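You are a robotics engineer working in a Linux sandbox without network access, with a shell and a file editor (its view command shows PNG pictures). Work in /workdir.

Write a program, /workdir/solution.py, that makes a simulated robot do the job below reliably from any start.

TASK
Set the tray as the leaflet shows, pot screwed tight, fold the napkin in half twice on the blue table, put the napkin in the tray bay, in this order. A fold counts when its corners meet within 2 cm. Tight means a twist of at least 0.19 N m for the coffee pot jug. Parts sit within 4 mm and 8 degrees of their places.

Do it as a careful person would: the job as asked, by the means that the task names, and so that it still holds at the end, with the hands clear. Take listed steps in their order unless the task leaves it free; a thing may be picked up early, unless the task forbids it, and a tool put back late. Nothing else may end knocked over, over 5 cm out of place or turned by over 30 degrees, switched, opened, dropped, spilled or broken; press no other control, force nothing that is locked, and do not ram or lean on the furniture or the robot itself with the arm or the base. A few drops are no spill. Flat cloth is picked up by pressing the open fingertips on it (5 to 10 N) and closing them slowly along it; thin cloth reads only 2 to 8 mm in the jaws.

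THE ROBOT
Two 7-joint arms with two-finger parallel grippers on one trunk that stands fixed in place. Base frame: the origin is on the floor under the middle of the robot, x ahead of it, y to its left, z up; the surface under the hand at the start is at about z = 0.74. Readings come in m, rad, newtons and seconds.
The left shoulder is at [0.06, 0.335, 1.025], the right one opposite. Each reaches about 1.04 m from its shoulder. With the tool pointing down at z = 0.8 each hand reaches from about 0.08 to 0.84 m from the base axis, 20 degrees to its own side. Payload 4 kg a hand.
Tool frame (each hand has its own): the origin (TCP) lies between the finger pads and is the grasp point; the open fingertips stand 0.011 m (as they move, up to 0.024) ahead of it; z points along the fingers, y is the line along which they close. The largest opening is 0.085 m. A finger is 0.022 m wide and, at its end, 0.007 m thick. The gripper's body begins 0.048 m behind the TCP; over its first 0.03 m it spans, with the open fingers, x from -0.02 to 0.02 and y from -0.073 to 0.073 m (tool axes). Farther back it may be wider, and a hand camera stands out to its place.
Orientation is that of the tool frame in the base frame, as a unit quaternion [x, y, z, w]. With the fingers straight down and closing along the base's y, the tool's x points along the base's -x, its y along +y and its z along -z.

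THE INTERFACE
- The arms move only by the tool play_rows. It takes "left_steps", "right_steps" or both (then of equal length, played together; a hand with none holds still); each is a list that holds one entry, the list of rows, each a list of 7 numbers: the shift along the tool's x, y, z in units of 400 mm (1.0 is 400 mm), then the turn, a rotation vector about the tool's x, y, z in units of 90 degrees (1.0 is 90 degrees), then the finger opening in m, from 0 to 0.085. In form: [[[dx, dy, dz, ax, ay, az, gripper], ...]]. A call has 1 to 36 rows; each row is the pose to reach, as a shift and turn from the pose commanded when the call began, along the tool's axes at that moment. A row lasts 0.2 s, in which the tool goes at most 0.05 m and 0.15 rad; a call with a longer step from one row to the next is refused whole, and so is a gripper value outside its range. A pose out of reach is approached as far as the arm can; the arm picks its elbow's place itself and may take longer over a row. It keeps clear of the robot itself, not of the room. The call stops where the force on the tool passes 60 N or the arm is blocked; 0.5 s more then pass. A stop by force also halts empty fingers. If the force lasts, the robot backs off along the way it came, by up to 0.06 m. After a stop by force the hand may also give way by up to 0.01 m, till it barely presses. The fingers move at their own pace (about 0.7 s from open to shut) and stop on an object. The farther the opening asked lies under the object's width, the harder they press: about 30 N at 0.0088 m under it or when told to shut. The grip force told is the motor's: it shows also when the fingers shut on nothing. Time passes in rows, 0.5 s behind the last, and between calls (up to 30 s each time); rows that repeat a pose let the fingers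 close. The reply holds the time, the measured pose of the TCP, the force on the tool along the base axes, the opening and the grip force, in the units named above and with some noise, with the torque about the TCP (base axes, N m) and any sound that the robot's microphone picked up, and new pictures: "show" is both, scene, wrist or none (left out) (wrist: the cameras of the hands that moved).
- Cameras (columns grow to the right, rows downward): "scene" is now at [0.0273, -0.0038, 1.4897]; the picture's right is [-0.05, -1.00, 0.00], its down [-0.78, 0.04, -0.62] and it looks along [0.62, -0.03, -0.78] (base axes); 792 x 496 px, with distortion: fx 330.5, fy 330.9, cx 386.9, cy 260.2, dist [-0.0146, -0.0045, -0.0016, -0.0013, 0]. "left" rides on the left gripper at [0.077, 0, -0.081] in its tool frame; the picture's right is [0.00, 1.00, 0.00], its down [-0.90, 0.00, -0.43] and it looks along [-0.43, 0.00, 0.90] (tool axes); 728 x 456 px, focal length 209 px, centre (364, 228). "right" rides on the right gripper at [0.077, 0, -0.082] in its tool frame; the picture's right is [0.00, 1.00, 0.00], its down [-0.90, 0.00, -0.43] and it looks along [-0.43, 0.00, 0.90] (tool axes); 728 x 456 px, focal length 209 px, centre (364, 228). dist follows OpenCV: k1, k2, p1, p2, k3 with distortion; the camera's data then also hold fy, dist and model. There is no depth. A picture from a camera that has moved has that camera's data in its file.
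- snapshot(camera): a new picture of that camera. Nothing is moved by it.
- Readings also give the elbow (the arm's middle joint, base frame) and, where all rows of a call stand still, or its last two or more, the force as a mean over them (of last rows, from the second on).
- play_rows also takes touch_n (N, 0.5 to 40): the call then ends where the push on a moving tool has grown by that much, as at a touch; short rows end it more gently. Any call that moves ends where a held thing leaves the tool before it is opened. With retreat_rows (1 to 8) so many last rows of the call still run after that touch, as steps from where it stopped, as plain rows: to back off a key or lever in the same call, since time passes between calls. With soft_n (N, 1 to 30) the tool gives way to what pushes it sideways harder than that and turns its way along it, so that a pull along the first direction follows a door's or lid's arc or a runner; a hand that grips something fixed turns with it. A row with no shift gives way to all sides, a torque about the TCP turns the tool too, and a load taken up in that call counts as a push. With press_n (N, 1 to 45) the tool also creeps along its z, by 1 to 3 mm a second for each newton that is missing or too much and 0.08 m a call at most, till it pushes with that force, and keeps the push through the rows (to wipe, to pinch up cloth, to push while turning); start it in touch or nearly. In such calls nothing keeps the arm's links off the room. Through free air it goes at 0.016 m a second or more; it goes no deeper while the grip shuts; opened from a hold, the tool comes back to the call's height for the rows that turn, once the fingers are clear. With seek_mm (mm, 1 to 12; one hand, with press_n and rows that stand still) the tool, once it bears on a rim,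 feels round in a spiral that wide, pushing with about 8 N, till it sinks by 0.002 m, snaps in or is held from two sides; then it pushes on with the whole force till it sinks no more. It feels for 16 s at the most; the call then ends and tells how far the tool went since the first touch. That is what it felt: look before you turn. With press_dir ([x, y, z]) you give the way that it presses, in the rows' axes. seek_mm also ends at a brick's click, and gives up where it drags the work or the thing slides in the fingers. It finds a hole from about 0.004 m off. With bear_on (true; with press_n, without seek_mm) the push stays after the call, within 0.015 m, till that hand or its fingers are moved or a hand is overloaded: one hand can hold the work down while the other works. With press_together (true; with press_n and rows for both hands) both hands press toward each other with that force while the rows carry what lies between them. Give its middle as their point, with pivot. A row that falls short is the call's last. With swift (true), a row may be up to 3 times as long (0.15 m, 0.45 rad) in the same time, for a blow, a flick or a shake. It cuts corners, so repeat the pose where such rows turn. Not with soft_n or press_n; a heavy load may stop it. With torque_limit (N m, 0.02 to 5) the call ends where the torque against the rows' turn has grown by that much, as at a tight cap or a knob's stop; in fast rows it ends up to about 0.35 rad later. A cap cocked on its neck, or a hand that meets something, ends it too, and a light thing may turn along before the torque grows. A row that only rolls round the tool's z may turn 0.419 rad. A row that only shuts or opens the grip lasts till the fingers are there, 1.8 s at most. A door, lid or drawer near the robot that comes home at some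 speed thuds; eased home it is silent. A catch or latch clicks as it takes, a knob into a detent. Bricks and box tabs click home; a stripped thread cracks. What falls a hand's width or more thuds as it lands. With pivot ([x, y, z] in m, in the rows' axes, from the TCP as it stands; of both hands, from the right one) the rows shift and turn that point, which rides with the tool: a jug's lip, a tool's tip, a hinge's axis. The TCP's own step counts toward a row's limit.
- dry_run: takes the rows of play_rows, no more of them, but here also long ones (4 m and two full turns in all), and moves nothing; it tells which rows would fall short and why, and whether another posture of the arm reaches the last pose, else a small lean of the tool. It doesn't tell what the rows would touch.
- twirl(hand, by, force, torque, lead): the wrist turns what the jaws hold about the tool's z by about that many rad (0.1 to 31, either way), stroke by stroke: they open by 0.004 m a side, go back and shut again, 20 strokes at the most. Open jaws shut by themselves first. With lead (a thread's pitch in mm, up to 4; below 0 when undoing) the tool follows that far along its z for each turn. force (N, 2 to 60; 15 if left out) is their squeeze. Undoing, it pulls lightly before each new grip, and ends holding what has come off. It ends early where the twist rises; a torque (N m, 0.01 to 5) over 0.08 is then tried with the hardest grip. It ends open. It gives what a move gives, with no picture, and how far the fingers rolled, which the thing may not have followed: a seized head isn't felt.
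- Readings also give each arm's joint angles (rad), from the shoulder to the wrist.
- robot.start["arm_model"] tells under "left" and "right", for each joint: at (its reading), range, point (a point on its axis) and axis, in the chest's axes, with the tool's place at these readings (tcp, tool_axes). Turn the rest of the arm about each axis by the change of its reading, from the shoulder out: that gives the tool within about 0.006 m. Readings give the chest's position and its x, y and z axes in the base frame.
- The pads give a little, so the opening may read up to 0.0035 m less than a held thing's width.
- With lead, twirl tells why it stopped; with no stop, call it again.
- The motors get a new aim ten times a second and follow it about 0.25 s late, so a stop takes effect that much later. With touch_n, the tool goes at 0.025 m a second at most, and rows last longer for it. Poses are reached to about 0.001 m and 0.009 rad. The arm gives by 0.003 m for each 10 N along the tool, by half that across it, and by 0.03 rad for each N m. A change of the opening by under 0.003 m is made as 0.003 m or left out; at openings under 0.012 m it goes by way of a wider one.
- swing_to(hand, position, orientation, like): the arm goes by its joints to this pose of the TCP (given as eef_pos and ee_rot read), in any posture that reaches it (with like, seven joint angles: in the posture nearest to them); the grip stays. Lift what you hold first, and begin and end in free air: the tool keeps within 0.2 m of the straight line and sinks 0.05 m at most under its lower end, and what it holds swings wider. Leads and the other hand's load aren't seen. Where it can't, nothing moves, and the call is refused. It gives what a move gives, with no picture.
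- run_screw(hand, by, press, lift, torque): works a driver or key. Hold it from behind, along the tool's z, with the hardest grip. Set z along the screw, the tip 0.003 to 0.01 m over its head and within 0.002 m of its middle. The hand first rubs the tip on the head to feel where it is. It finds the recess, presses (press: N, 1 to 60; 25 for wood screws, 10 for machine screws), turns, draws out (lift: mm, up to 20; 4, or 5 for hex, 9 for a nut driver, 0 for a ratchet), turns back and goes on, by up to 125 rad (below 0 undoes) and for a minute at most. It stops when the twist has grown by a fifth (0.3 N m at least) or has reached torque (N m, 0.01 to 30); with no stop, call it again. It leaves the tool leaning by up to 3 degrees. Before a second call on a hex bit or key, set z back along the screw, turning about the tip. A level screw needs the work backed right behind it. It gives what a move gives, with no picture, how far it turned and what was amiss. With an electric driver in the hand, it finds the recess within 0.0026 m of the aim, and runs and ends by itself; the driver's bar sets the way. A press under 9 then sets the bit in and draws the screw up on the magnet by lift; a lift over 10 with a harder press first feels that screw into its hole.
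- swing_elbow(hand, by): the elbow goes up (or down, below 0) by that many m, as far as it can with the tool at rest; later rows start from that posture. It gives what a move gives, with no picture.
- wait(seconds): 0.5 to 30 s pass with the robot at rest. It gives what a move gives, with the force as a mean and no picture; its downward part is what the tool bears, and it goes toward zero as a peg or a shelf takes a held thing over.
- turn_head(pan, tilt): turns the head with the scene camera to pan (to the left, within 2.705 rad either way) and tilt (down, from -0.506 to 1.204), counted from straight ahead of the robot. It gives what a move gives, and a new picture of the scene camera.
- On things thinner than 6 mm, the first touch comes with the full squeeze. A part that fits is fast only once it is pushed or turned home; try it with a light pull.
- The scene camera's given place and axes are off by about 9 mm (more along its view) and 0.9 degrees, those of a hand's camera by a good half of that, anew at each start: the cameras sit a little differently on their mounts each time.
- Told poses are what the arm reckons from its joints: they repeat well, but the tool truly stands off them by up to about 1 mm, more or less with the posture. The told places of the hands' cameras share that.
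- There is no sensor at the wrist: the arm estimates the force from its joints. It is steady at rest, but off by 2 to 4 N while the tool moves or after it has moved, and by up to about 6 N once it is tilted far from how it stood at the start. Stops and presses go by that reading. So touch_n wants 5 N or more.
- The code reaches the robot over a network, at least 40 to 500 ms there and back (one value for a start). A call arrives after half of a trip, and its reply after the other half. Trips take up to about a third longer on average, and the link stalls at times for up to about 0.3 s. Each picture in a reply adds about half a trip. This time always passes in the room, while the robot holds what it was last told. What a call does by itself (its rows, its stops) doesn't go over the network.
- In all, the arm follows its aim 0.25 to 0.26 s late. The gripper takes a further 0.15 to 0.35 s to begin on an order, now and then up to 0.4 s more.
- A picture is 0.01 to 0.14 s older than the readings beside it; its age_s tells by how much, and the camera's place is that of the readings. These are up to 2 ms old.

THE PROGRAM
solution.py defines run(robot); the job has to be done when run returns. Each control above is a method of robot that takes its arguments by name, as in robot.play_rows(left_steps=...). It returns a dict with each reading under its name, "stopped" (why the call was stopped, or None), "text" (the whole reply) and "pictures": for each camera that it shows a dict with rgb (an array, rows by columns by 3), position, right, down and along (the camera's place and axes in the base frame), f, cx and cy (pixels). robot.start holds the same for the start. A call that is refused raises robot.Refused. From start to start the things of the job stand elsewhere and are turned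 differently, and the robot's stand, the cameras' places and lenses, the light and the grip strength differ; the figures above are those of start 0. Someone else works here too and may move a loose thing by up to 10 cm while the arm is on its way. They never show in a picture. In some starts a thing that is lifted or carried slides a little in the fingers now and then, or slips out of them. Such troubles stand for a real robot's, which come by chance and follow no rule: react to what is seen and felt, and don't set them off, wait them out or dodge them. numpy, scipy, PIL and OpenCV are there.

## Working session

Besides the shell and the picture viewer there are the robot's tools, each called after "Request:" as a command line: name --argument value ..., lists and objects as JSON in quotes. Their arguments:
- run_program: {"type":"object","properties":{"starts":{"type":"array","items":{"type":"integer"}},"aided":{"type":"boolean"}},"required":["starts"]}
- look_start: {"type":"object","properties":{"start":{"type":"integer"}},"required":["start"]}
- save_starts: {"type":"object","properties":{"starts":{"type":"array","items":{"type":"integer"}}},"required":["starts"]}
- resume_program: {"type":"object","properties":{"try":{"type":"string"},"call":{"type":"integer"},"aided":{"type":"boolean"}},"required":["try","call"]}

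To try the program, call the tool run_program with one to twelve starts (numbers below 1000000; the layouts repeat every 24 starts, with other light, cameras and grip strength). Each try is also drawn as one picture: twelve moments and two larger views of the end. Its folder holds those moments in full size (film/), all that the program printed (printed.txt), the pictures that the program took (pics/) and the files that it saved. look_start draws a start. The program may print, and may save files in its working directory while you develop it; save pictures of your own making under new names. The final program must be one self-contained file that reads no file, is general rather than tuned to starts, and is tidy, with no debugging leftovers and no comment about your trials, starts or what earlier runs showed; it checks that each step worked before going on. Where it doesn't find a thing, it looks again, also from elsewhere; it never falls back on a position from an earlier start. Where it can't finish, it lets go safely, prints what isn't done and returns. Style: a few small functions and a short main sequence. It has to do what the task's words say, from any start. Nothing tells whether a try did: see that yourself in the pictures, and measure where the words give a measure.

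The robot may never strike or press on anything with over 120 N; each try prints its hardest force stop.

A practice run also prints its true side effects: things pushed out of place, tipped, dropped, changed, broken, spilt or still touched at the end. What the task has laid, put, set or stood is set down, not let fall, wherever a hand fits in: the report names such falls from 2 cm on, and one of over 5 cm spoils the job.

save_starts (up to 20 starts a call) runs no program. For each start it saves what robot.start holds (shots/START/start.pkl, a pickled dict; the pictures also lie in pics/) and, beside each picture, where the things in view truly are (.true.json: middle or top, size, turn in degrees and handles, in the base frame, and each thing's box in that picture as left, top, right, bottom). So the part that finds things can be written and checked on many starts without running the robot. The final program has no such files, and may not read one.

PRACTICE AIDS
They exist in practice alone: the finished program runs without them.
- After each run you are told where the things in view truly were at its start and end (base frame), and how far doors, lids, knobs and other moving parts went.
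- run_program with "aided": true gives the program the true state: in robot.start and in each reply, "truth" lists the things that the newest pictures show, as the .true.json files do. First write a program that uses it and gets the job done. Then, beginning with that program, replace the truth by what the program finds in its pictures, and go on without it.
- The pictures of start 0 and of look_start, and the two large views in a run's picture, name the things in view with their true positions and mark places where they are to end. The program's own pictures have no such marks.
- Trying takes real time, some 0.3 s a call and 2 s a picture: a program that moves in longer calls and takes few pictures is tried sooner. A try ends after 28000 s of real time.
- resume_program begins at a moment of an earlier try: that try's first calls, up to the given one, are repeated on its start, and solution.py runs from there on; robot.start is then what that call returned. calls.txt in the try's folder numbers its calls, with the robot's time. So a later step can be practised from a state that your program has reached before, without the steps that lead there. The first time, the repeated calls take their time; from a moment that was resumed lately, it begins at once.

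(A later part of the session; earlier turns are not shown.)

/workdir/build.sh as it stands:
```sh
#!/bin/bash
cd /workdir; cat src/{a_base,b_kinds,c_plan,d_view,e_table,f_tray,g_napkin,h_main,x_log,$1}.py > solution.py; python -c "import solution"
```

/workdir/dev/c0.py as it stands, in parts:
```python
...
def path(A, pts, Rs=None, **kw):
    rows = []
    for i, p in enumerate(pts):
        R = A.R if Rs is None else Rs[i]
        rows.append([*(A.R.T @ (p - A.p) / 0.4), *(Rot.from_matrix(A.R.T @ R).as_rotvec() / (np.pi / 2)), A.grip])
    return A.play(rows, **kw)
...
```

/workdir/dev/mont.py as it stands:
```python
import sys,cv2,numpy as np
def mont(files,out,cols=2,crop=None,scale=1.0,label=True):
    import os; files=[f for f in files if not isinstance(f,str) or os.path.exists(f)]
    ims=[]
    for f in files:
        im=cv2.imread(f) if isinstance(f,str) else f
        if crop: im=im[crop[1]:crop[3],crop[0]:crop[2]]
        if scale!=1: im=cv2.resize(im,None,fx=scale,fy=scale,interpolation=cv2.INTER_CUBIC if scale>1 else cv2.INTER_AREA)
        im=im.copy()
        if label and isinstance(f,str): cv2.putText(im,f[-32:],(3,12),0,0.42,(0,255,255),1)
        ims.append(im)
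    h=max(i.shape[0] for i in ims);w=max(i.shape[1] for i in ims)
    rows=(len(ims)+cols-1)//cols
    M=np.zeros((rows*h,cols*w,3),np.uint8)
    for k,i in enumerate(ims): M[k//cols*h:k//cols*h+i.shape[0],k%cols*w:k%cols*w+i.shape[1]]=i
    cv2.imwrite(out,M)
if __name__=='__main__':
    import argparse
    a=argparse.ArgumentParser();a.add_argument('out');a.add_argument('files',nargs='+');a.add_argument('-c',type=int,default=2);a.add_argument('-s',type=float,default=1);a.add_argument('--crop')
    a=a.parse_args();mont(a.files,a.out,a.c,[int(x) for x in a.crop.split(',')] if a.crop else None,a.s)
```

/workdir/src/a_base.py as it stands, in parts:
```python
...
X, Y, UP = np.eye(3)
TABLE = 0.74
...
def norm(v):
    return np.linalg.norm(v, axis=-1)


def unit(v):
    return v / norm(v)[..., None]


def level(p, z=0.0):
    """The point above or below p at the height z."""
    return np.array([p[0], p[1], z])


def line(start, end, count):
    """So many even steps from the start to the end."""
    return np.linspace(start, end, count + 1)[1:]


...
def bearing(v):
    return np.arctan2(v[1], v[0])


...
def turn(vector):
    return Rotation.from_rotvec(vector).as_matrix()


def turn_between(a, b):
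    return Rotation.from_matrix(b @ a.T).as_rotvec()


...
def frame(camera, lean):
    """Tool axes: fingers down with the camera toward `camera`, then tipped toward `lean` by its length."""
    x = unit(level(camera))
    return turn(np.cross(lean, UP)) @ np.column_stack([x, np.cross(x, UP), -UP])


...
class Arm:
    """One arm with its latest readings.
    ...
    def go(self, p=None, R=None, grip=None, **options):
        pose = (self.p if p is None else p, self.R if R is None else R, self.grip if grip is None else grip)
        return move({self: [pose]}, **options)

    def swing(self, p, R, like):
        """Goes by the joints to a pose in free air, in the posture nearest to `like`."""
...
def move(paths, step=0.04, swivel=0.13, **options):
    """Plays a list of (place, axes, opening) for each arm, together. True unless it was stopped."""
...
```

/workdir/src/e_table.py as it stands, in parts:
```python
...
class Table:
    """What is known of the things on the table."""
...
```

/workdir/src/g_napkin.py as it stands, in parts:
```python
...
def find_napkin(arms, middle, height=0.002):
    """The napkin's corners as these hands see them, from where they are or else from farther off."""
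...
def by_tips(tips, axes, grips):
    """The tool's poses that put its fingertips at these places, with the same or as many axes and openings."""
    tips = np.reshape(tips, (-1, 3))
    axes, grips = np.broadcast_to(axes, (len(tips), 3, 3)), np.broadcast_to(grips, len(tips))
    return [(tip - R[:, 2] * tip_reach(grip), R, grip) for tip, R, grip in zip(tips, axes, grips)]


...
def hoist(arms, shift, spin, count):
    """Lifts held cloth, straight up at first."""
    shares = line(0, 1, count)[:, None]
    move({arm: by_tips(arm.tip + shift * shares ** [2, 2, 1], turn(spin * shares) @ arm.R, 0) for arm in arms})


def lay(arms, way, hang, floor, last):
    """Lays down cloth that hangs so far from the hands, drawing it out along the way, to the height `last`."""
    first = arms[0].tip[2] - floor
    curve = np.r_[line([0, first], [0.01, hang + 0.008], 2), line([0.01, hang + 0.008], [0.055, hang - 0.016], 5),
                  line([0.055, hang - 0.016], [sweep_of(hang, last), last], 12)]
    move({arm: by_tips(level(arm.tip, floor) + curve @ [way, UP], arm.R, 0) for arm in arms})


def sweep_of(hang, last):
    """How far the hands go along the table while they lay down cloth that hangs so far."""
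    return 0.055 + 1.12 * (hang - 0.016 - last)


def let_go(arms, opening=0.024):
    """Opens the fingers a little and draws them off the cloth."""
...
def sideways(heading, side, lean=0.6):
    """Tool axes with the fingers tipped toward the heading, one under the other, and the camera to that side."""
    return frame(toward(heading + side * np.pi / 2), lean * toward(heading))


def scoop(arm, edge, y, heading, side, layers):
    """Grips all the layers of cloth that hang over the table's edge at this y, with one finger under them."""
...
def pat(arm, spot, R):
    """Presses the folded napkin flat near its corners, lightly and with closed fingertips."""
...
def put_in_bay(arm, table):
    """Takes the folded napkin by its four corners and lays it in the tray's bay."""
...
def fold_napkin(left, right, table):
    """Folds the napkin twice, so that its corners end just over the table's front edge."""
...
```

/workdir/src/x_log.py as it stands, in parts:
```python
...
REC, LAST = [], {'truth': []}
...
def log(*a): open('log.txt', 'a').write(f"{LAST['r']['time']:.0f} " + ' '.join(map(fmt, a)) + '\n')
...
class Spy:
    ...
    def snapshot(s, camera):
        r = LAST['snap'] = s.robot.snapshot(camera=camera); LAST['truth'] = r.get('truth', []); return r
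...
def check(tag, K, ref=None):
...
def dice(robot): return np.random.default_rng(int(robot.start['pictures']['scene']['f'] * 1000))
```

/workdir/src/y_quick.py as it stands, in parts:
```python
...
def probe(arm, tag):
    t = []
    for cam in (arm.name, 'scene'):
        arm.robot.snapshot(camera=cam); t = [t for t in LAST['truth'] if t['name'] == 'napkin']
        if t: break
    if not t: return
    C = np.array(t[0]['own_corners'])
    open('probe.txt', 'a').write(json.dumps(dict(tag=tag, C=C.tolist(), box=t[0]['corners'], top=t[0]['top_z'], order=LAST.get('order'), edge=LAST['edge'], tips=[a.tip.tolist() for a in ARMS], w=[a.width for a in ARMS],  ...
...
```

```bash
cd /workdir && cat > dev/s2.py <<'E'
"""stage by stage corner offsets (mm) from the bottom corner; layers bottom->top"""
import json,glob,sys,numpy as np
def load(d):
    P=[json.loads(l) for l in open(d+'/probe.txt')]
    o=[p['order'] for p in P if p['order']][0]
    for p in P: p['C']=np.array(p['C'])[o]*1e3; p['tips']=np.array(p['tips'])*1e3
    return P
f=lambda v:'['+' '.join(f'{x:4.0f}' for x in v)+']'
if __name__=='__main__':
  for d in sorted(sum([glob.glob(f'/workdir/runs/{r}*') for r in sys.argv[1:]],[])):
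    P=load(d); print(d[-13:],'edge %.3f'%P[0]['edge'],P[0]['V'])
    on=False
    for p in P:
        C=p['C']
        if p['tag']=='scoop0' and not on: print('  strip R',f(C[1]-C[0]),'L',f(C[2]-C[3]),'x',f(C[:,0]-p['edge']*1e3))
        if p['tag']=='scoop' and not on: print('  scoop L',f(C[2]-C[3]),'tip-L',f(p['tips'][1]-C[2]))
        on|=p['tag']=='flip'
        if on and p['tag']!='scoop0':
            D=C-C[0]; print(f"  {p['tag']:7}S={np.linalg.norm(C[:,None]-C,axis=-1).max():3.0f} x{f(D[1:,0])} y{f(D[1:,1])} z{f(C[:,2]-740)}",*(['tip-C0',f(p['tips'][1]-C[0]),'w %.1f'%(p['w'][1]*1e3)] if p['tag'] in('flip','scoop','lay') else []))
E
python dev/s2.py 059
```

```text
059_start1162 edge 0.406 {}
  strip R [  -6    6    3] L [  -7    7    1] x [ -18  -24  -21  -14]
  scoop L [  -7    6   10] tip-L [  21   -7  -27]
  flip   S= 52 x[  -4   10   17] y[   2   19   19] z[  -5   -1   42   33] tip-C0 [  31   22   20] w 1.9
  let_go S= 29 x[  -4   -4    6] y[   2    3    5] z[ -10   -8   12   18]
  pat    S= 15 x[  -5   -8   -1] y[   1    7    7] z[ -11   -8   -4    2]
  scoop  S= 11 x[  -5   -8   -4] y[   0    3   -3] z[  27   33   34   36] tip-C0 [   9   11  -18] w 3.4
  lay    S= 12 x[  -4   -7   -2] y[   1    4   -1] z[  41   48   50   51] tip-C0 [   6    8  -20] w 4.2
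  let_go S= 13 x[  -6  -12   -5] y[  -4    4    0] z[   7    7    8   11]
  pat    S= 12 x[  -6  -12   -5] y[  -4    3    0] z[   7    7    8   11]
059_start1171 edge 0.403 {}
  strip R [  -4    5    4] L [  -9    5    0] x [ -16  -20  -18   -9]
  scoop L [  -7    4   10] tip-L [  19   -7  -26]
  flip   S= 47 x[  -4    5   13] y[   2   16   14] z[  -5   -1   39   29] tip-C0 [  23   19   18] w 2.4
  let_go S= 15 x[  -4   -7    3] y[   2   -1    6] z[  -6   -3   -3    6]
  pat    S= 14 x[  -4   -7    2] y[   1   -3    5] z[  -6   -4   -4    4]
  scoop  S= 19 x[  -6   -6   -3] y[  -2   -9   -2] z[  28   36   44   36] tip-C0 [   5   16  -19] w 3.2
  lay    S= 20 x[  -5   -4   -2] y[  -1   -6    0] z[  43   53   62   52] tip-C0 [   2   13  -21] w 3.2
  let_go S= 18 x[  -6   -9   -4] y[  -6  -12    4] z[   7    7    7   13]
  pat    S= 18 x[  -6   -9   -4] y[  -5  -12    5] z[   7    7    7   12]
059_start2019 edge 0.454 {}
  strip R [  -3    7    3] L [  -7    6    1] x [ -16  -19  -20  -13]
  scoop L [  -6    6   10] tip-L [  19   -9  -28]
  flip   S= 50 x[  -3    9   16] y[   5    9   11] z[  -5   -1   43   34] tip-C0 [  28   15   21] w 2.3
  let_go S= 22 x[  -3   -3    7] y[   5   -1    3] z[  -6   -2    9   15]
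  pat    S= 14 x[  -3   -5    4] y[   4    1    3] z[  -6   -2    2    7]
  scoop  S= 19 x[  -8  -10   -4] y[   0   -5   -6] z[  28   37   43   41] tip-C0 [   4   15  -18] w 3.5
  lay    S= 19 x[  -7   -8   -1] y[   1   -3   -4] z[  42   52   59   56] tip-C0 [   1   14  -21] w 3.5
  let_go S= 12 x[  -6  -10   -1] y[  -2   -6   -4] z[  14   17   18   22]
  pat    S= 12 x[  -6  -10   -1] y[  -1   -5   -3] z[  14   15   17   21]
059_start2021 edge 0.355 {}
  strip R [  -2    5    6] L [  -4    7    2] x [ -19  -21  -17  -13]
  scoop L [  -5    4    7] tip-L [  18   -5  -23]
  flip   S= 45 x[  -2    8   12] y[   5   20   18] z[  -5    1   34   29] tip-C0 [  22   16   19] w 2.4
  let_go S= 14 x[  -2   -5   -1] y[   5    7    6] z[  -6   -2    5    7]
  pat    S= 14 x[  -2   -5   -2] y[   5    7    6] z[  -6   -2    5    7]
  scoop  S= 12 x[  -4   -7   -4] y[   0    0   -2] z[  30   36   40   40] tip-C0 [   8   14  -21] w 3.1
  lay    S= 13 x[  -4   -6   -3] y[   1    1   -1] z[  44   50   55   55] tip-C0 [   4   12  -23] w 3.1
  let_go S= 11 x[  -5  -11   -6] y[  -1   -3    2] z[   7    7    7   12]
  pat    S= 10 x[  -4  -10   -5] y[  -1   -2    2] z[   7    7    7   12]
059_start2026 edge 0.403 {}
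  strip R [  -3    5    6] L [  -6    6    2] x [ -17  -20  -20  -14]
  scoop L [  -6    6    8] tip-L [  18   -6  -26]
  flip   S= 48 x[   0   14   19] y[   4   14   14] z[  -4    3   40   33] tip-C0 [  32   17   19] w 1.9
  let_go S= 29 x[  -3  -10    0] y[   4   -2   -5] z[ -18  -12    2   11]
  pat    S= 22 x[  -4   -4   -5] y[   4   -5  -10] z[ -20  -15  -18   -1]
  scoop  S= 30 x[ -17    2  -17] y[   8   -4   -2] z[  21   30   23   46] tip-C0 [   3   10  -13] w 5.3
  lay    S= 30 x[ -16    2  -14] y[   9   -3    0] z[  36   46   38   62] tip-C0 [   2    9  -15] w 3.7
  let_go S= 24 x[  -2    7   -8] y[   5   -5    2] z[   7   10    7   25]
  pat    S= 26 x[  -1   15   -7] y[   5   -7    2] z[   7    7    7   18]
059_start2034 edge 0.454 {}
  strip R [  -3    5    4] L [  -6    5    3] x [ -18  -21  -19  -13]
  scoop L [  -5    5    9] tip-L [  19  -11  -27]
  flip   S= 47 x[  -2   10   17] y[   5    6    7] z[  -5    1   41   32] tip-C0 [  29   13   19] w 2.8
  let_go S= 22 x[  -2   -7    5] y[   5   -3   -2] z[ -10   -6    5   11]
  pat    S= 18 x[  -2   -8    3] y[   4    1   -3] z[ -12   -7   -1    5]
  scoop  S= 16 x[  -6   -9   -1] y[   1    0   -6] z[  28   35   41   40] tip-C0 [  11   13  -19] w 3.8
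  lay    S= 17 x[  -5   -7    1] y[   1    0   -5] z[  43   51   58   55] tip-C0 [   5   11  -22] w 3.8
  let_go S= 14 x[  -6  -14   -5] y[  -1   -1   -5] z[   7    8    7   10]
  pat    S= 14 x[  -6  -14   -5] y[  -1   -1   -5] z[   7    8    7   10]
059_start2035 edge 0.403 {}
  strip R [  -3    5    5] L [  -7    5    2] x [ -17  -20  -20  -13]
  scoop L [  -6    5    9] tip-L [  20   -6  -28]
  flip   S= 49 x[  -1   12   17] y[   3   12   11] z[  -5    0   41   35] tip-C0 [  31   12   21] w 2.4
  let_go S= 21 x[  -2    3   15] y[   3    5   -2] z[  -8   -4   10    7]
  pat    S= 18 x[  -2    2   13] y[   3    6   -3] z[  -8   -3    1    4]
  scoop  S= 17 x[  -4   -1    9] y[   0   -2  -11] z[  31   37   36   36] tip-C0 [  12   13  -22] w 4.1
  lay    S= 17 x[  -3    0   10] y[   1    0   -9] z[  46   52   51   50] tip-C0 [   7   12  -25] w 4.1
  let_go S= 15 x[  -6   -4    7] y[  -2    1   -4] z[   7    8    9   16]
  pat    S= 16 x[  -6   -4    7] y[  -2    0   -5] z[   7    9   10   17]
059_start2050 edge 0.403 {}
  strip R [  -3    4    6] L [  -5    5    3] x [ -17  -20  -19  -14]
  scoop L [  -6    6    7] tip-L [  19  -10  -25]
  flip   S= 50 x[  -2    6   11] y[   0   22   21] z[  -4    2   40   33] tip-C0 [  25   27   19] w 2.3
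  let_go S= 20 x[  -3  -12   -4] y[   0    9    7] z[ -10   -4    1    8]
  pat    S= 16 x[  -3  -12   -7] y[  -1   10    6] z[ -10   -5   -9    2]
  scoop  S= 21 x[  -3  -13  -16] y[  -2    3    5] z[  22   29   34   34] tip-C0 [   6    9  -14] w 3.5
  lay    S= 22 x[  -3  -12  -14] y[  -1    6    9] z[  37   45   52   51] tip-C0 [   5    7  -16] w 3.5
  let_go S= 18 x[  -6  -17  -15] y[  -4    6    9] z[   7    8    7   12]
  pat    S= 19 x[  -6  -17  -16] y[  -4    6    8] z[   7    8    7   12]
```

```bash
cd /workdir && python - <<'E'
import sys; sys.path.insert(0,'dev')
from s2 import *
for d in sorted(glob.glob('runs/059*')):
    P=load(d); print(d[-4:]); e=np.array([P[0]['edge']*1e3,0,740]); on=False
    for p in P:
        on|=p['tag']=='scoop0'
        if on and p['tag'] in('scoop0','scoop','flip','let_go','pat'):
            B=np.array(p['box'])*1e3-e
            print(f"  {p['tag']:7} C0",f(p['C'][0]-e),'C2',f(p['C'][2]-e),'box far',f(B[np.argsort(B[:,0])[2:]][:,0]), 'tipR',f(p['tips'][1]-e),'tipL',f(p['tips'][0]-e), p['top'])
            if p['tag']=='pat': break
E
ls runs/059_start2026/pics | tail -32
```

```text
1162
  scoop0  C0 [ -18    9   -9] C2 [ -21  318   -1] box far [ 120  124] tipR [ -33  162  110] tipL [ 114  289    7] 0.759
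  scoop   C0 [ -19    9   -9] C2 [ -14  306   35] box far [ 118  124] tipR [   7  299    8] tipL [ 114  289    7] 0.775
  flip    C0 [ -24    4   -5] C2 [ -14   23   42] box far [ 112  121] tipR [   7   26   15] tipL [ 107   27   16] 0.782
  let_go  C0 [ -23    4  -10] C2 [ -27    7   12] box far [ 114  121] tipR [ -46   -5  105] tipL [  89   28  110] 0.766
  pat     C0 [ -22    4  -11] C2 [ -30   11   -4] box far [ 113  121] tipR [  17   34   43] tipL [ 140  401  185] 0.76
1171
  scoop0  C0 [ -16    9   -8] C2 [ -18  316   -1] box far [ 115  128] tipR [ -33  162  110] tipL [ 115  291    8] 0.76
  scoop   C0 [ -16    9   -8] C2 [ -13  304   34] box far [ 114  128] tipR [   6  297    8] tipL [ 115  291    8] 0.774
  flip    C0 [ -17    8   -5] C2 [ -12   24   39] box far [ 126  129] tipR [   6   27   13] tipL [ 109   26   14] 0.779
  let_go  C0 [ -17    8   -6] C2 [ -24    7   -3] box far [ 126  129] tipR [ -44   -5  104] tipL [  90   27  109] 0.759
  pat     C0 [ -17    9   -6] C2 [ -24    6   -4] box far [ 126  128] tipR [  18   34   43] tipL [ 143  399  187] 0.759
2019
  scoop0  C0 [ -16    9   -7] C2 [ -20  318   -3] box far [ 120  126] tipR [ -33  161  110] tipL [ 115  292    9] 0.76
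  scoop   C0 [ -16   10   -7] C2 [ -12  307   35] box far [ 119  126] tipR [   7  298    7] tipL [ 115  292    9] 0.775
  flip    C0 [ -19   14   -5] C2 [ -10   23   43] box far [ 126  132] tipR [   9   29   16] tipL [ 111   27   14] 0.783
  let_go  C0 [ -20   14   -6] C2 [ -23   13    9] box far [ 123  132] tipR [ -43   -6  105] tipL [  92   27  110] 0.763
  pat     C0 [ -20   14   -6] C2 [ -25   15    2] box far [ 124  132] tipR [  19   35   43] tipL [  91  401  186] 0.763
2021
  scoop0  C0 [ -19   11   -8] C2 [ -17  319    0] box far [ 122  128] tipR [ -32  163  110] tipL [ 116  292    8] 0.759
  scoop   C0 [ -18   11   -8] C2 [ -14  306   29] box far [ 120  128] tipR [   4  301    6] tipL [ 116  292    8] 0.769
  flip    C0 [ -20   12   -5] C2 [ -12   32   34] box far [ 125  129] tipR [   2   28   14] tipL [ 111   28   15] 0.774
  let_go  C0 [ -20   12   -6] C2 [ -25   19    5] box far [ 125  129] tipR [ -47   -1  106] tipL [  90   28  108] 0.771
  pat     C0 [ -20   12   -6] C2 [ -25   19    5] box far [ 126  129] tipR [  18   36   42] tipL [ 187  400  187] 0.771
2026
  scoop0  C0 [ -17    9  -12] C2 [ -20  316   -4] box far [ 120  128] tipR [ -32  162  111] tipL [ 114  290    8] 0.759
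  scoop   C0 [ -18    9  -12] C2 [ -14  305   33] box far [ 119  128] tipR [   4  299    7] tipL [ 114  290    8] 0.773
  flip    C0 [ -26   10   -4] C2 [ -12   24   40] box far [ 119  123] tipR [   6   27   15] tipL [ 108   28   15] 0.78
  let_go  C0 [ -21    9  -18] C2 [ -31    7    2] box far [ 117  123] tipR [ -46   -5  105] tipL [  89   30  110] 0.775
  pat     C0 [ -20    8  -20] C2 [ -24    3  -18] box far [ 118  122] tipR [  19   34   43] tipL [ 141  400  187] 0.775
2034
  scoop0  C0 [ -18    8   -9] C2 [ -19  315   -3] box far [ 121  128] tipR [ -33  161  110] tipL [ 114  291    8] 0.759
  scoop   C0 [ -19    9   -9] C2 [ -12  306   34] box far [ 119  128] tipR [   7  295    7] tipL [ 114  291    8] 0.774
  flip    C0 [ -23   13   -5] C2 [ -13   19   41] box far [ 124  125] tipR [   6   26   14] tipL [ 107   21   15] 0.781
  let_go  C0 [ -24   13  -10] C2 [ -31   10    5] box far [ 122  124] tipR [ -46   -8  104] tipL [  89   23  110] 0.773
  pat     C0 [ -24   13  -12] C2 [ -32   14   -1] box far [ 122  124] tipR [  18   33   43] tipL [  91  400  186] 0.773
2035
  scoop0  C0 [ -17   11  -11] C2 [ -20  318   -4] box far [ 120  128] tipR [ -33  162  110] tipL [ 114  292    8] 0.759
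  scoop   C0 [ -18   11  -11] C2 [ -14  305   34] box far [ 118  128] tipR [   6  299    6] tipL [ 114  292    8] 0.774
  flip    C0 [ -24   16   -5] C2 [ -12   28   41] box far [ 124  124] tipR [   7   28   16] tipL [ 108   28   15] 0.782
  let_go  C0 [ -23   16   -8] C2 [ -20   21   10] box far [ 124  125] tipR [ -45   -3  106] tipL [  89   27  109] 0.782
  pat     C0 [ -23   16   -8] C2 [ -21   22    1] box far [ 124  125] tipR [  18   36   42] tipL [ 141  401  188] 0.782
2050
  scoop0  C0 [ -17   10  -10] C2 [ -19  317   -3] box far [ 121  129] tipR [ -33  162  111] tipL [ 114  291    7] 0.759
  scoop   C0 [ -17   11  -10] C2 [ -14  307   32] box far [ 119  128] tipR [   5  297    7] tipL [ 114  291    7] 0.772
  flip    C0 [ -19   -1   -4] C2 [ -13   21   40] box far [ 111  130] tipR [   6   26   15] tipL [ 108   23   16] 0.78
  let_go  C0 [ -18   -1  -10] C2 [ -30    8    1] box far [ 111  129] tipR [ -47   -6  105] tipL [  89   24  110] 0.77
  pat     C0 [ -16   -7  -10] C2 [ -28    3   -9] box far [ 106  130] tipR [  19   34   42] tipL [ 142  400  186] 0.77
047_right.json
047_right.png
050_right.json
050_right.png
053_right.json
053_right.png
056_right.json
056_right.png
059_right.json
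059_right.png
064_right.json
064_right.png
067_right.json
067_right.png
071_right.json
071_right.png
078_right.json
078_right.png
080_right.json
080_right.png
082_right.json
082_right.png
087_right.json
087_right.png
094_right.json
094_right.png
096_right.json
096_right.png
102_right.json
102_right.png
104_right.json
104_right.png
```

```bash
cd /workdir; free -m; cat /sys/fs/cgroup/memory.max 2>/dev/null; rm -f v/m.png; python dev/mont.py v/m.png runs/059_start2026/pics/{064,067,071,078,082,087}_right.png -c 2 -s 1
```

```text
               total        used        free      shared  buff/cache   available
Mem:            3984         360        3611          13         254        3624
Swap:              0           0           0
```

View /workdir/v/m.png

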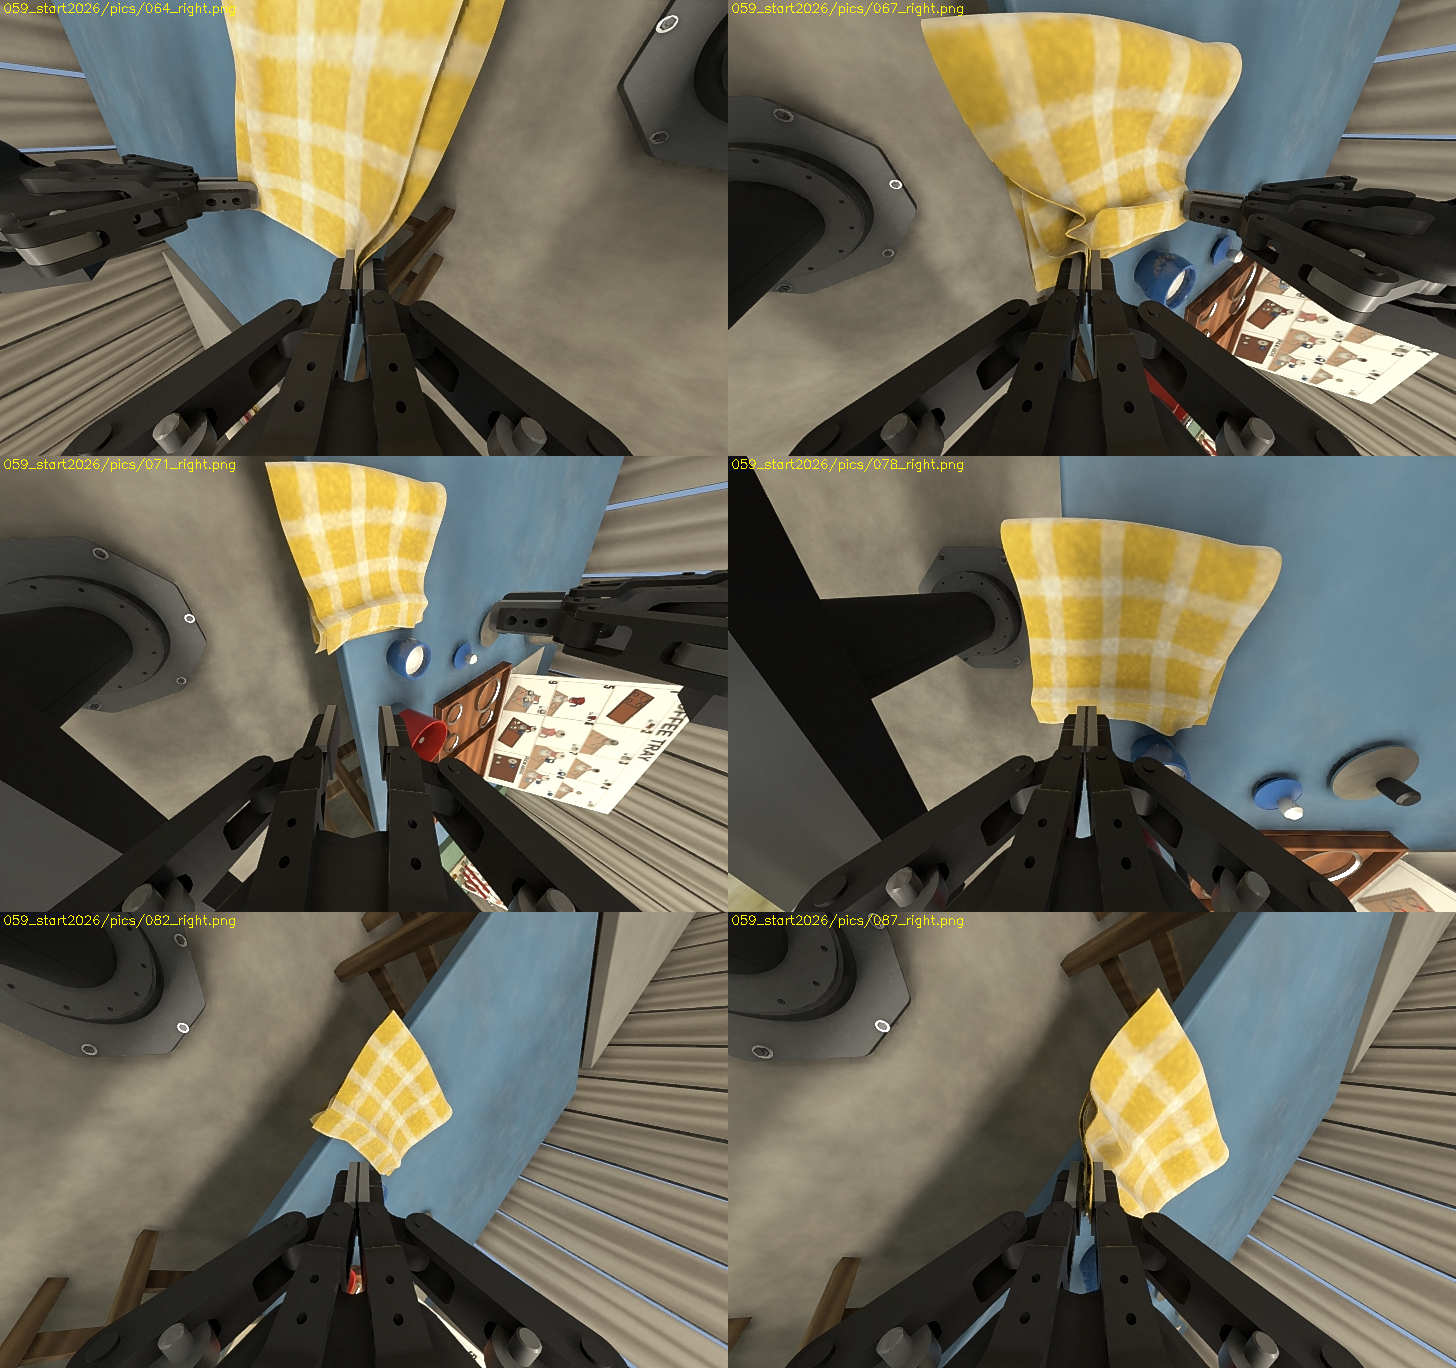

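```bash
cd /workdir && cat > src/y_exp.py <<'E'
V = {}
def probe(arm, tag):
    t = []
    for cam in (arm.name, 'scene'):
        arm.robot.snapshot(camera=cam); t = [t for t in LAST['truth'] if t['name'] == 'napkin']
        if t: break
    if not t: return
    C = np.array(t[0]['own_corners'])
    open('probe.txt', 'a').write(json.dumps(dict(tag=tag, C=C.tolist(), box=t[0]['corners'], top=t[0]['top_z'], order=LAST.get('order'), edge=LAST['edge'], tips=[a.tip.tolist() for a in ARMS], w=[a.width for a in ARMS], V={k: np.array(v).tolist() for k, v in V.items()})) + '\n')
def spy_on(name, before=False):
    f = globals()[name]
    def g(*a, **k):
        if before: probe(ARMS[1], name + '0')
        r = f(*a, **k); probe(ARMS[1], name); return r
    globals()[name] = g

def fold_first(left, right, spine):
    arms, span = (left, right), left.tip - right.tip
    hoist(arms, 0.1 * UP - 0.03 * X, 0 * X, 5)
    square = turn(V['lean1'] * Y) @ turn((np.pi / 2 - bearing(span)) * UP)
    way = unit(X + V['skew'] * Y)
    start = spine - sweep_of(0.129, 0.008) * way + 0.912 * UP
    move({arm: by_tips(start + arm.side * norm(span) / 2 * Y, square @ arm.R, 0) for arm in arms}, step=0.025)
    lay(arms, way, 0.129, TABLE, 0.008)
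    let_go([right])
    move({left: by_tips(left.tip, frame(-Y, -0.5 * X), 0)}, swivel=0.08)

def flip(ends):
    rows, poses = np.arange(1, 37)[:, None], {}
    marks = [0, 3, 12, 25, 28, 34, 36]
    roll, gone = np.interp(rows, [0, 25], [0, np.pi]), np.interp(rows, marks, [0, 0.07, 0.24, 0.45, 0.62, 0.96, 1])
    rise = np.interp(rows, marks, [0, 0.04, 0.075, 0.095, 0.095, 0.02, 0])
    for arm, (tip, R) in ends.items():
        axis = arm.R[:, 2] * np.sign(arm.R[0, 2])
        rest = turn_between(turn(np.pi * axis) @ arm.R, R)
        tips = arm.tip + (tip - arm.tip) * gone + rise * UP - arm.side * 0.008 * np.sin(roll) * X
        poses[arm] = by_tips(tips, turn(rest * gone) @ turn(roll * axis) @ arm.R, 0)
    for a, b in zip([0] + V['cuts'], V['cuts'] + [36]):
        move({arm: p[a:b] for arm, p in poses.items()}, swivel=0.149)
        if b < 36: probe(ARMS[1], f'row{b}'); ARMS[0].robot.snapshot(camera='left')

def fold_second(left, right, table, spine):
    ends = []
    for aside in (-0.205, 0.065):
        right.go(level(spine, 0.88) - 0.115 * X + aside * Y, frame(Y, 0.25 * Y))
        ends.append(find_napkin([right], spine, 0.001))
    _, held, lying, _ = corners = np.r_[ends[1][:2], ends[0][2:]]; check('strip', corners)
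    slant = np.interp(table.edge, [0.37, 0.455], [0.25, 0.03])
    right.swing(level(spine, 0.87) - 0.16 * X, sideways(slant, -1), like=[0.7, 1.1, -0.9, 1.5, 1.7, 1.1, 2.7])
    scoop(right, table.edge, held[1] - 0.017, slant, -1, 2)
    across = unit(held - lying)
    ahead, heading = np.cross(across, UP), 2 * bearing(across) - np.pi - slant
    def mirrored(tip, further, beyond, height):
        way = 2 * (tip - (held + lying) / 2) @ across + beyond
        return level(tip - way * across + further * ahead, TABLE + height)
    flip({left: (mirrored(left.tip, *V['L']), frame(across, -0.25 * ahead)),
          right: (mirrored(right.tip, *V['R']), sideways(heading, 1))})
    if V['exit'] == 'side':
        aside = [*[right.tip] * 4, *line(right.tip, right.tip - 0.035 * across + 0.003 * UP, 5)]
        move({left: by_tips([left.tip] * 9, left.R, [0.012, 0.018] + [0.024] * 7), right: by_tips(aside, right.R, 0.012)})
        let_go([left, right])
    else:
        w = V['w']; start = right.tip + (w - 0.012) / 2 * right.R[:, 1] * np.sign(right.R[2, 1])
        move({right: by_tips([*[start] * 4, *line(start, start - 0.045 * ahead, 9)], right.R, w)})
        probe(right, 'out')
        let_go([left, right])
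    left.go(np.array([0.55, 0.4, 0.95]))
    pat(right, np.array([table.edge + 0.018, lying[1] + 0.025, TABLE]), frame(Y, 0 * X))
    right.go(level(lying, 0.92) + 0.05 * X, frame(Y, 0.25 * Y))
    corners = find_napkin([right], lying); check('square', corners)
    return corners

for _n in ('lay', 'let_go', 'flip', 'pat'): spy_on(_n)
spy_on('scoop', True)
ARMS = []
def run(robot):
    d = dice(robot); pick = lambda *a: a[d.integers(len(a))]
    V.update(lean1=pick(0.15, 0.45), skew=pick(0, 0.06), cuts=pick([], [12, 25, 28, 31, 34]), exit='back', w=pick(0.012, 0.02), L=[0.003, 0.007, 0.016], R=[0.006, 0.005, 0.014])
    robot = Spy(robot); left, right = Arm(robot, 'left'), Arm(robot, 'right'); log(V); ARMS.extend([left, right])
    try:
        table = Table(left, right); LAST['edge'] = table.edge
        fold_napkin(left, right, table)
        put_in_bay(right, table)
    except Failed as e: print('FAILED', e)
E
cat > dev/s2.py <<'E'
"""stage by stage corner offsets (mm) from the bottom corner; layers bottom->top"""
import json,glob,sys,numpy as np
def load(d):
    P=[json.loads(l) for l in open(d+'/probe.txt')]
    o=[p['order'] for p in P if p['order']][0]; out={}
    for p in P:
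        e=np.array([p['edge'],0,.74]); p['C']=(np.array(p['C'])[o]-e)*1e3; p['tips']=(np.array(p['tips'])-e)*1e3
        t=p['tag']; stage='' if 'scoop' not in out else "'" if 'pat' in out else '.'
        out[t+("'" if 'pat' in out else '1' if t in('lay','let_go') and 'scoop' not in out else '')]=p
    return out
f=lambda v:'['+' '.join(f'{x:3.0f}' for x in v)+']'
S=lambda C:np.linalg.norm(C[:,None]-C,axis=-1).max()
def rel(C): D=C-C[0]; return f"S={S(C):2.0f} x{f(D[1:,0])} y{f(D[1:,1])} z{f(C[:,2])}"
def dirs(runs): return sorted(sum([glob.glob(f'/workdir/runs/{r}*') for r in runs],[]))
if __name__=='__main__':
  for d in dirs(sys.argv[1:]):
    P=load(d); s=P['scoop0']; C=s['C']; print(d[-13:],'e%.3f'%s['edge'],str(s['V']).replace("'",''))
    print('  strip R',f(C[1]-C[0]),'L',f(C[2]-C[3]),'x',f(C[:,0]),'| slide',*[f"{t}{f((p['C'][0]-C[0])[:2])}" for t,p in P.items() if t[:3] in('row','fli','out') or t=='pat'])
    print('  fall',*[t+f((P[t]['C'][2]-P['flip']['tips'][1])[:2]) for t in ('flip','out','let_go','pat') if t in P],'top',P['pat']['top'])
    for t in ('pat',"pat'"):
        if t in P: print(f'  {t:4}',rel(P[t]['C']),end='')
    print()
E
./build.sh y_exp
```

```text
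(no output)
```

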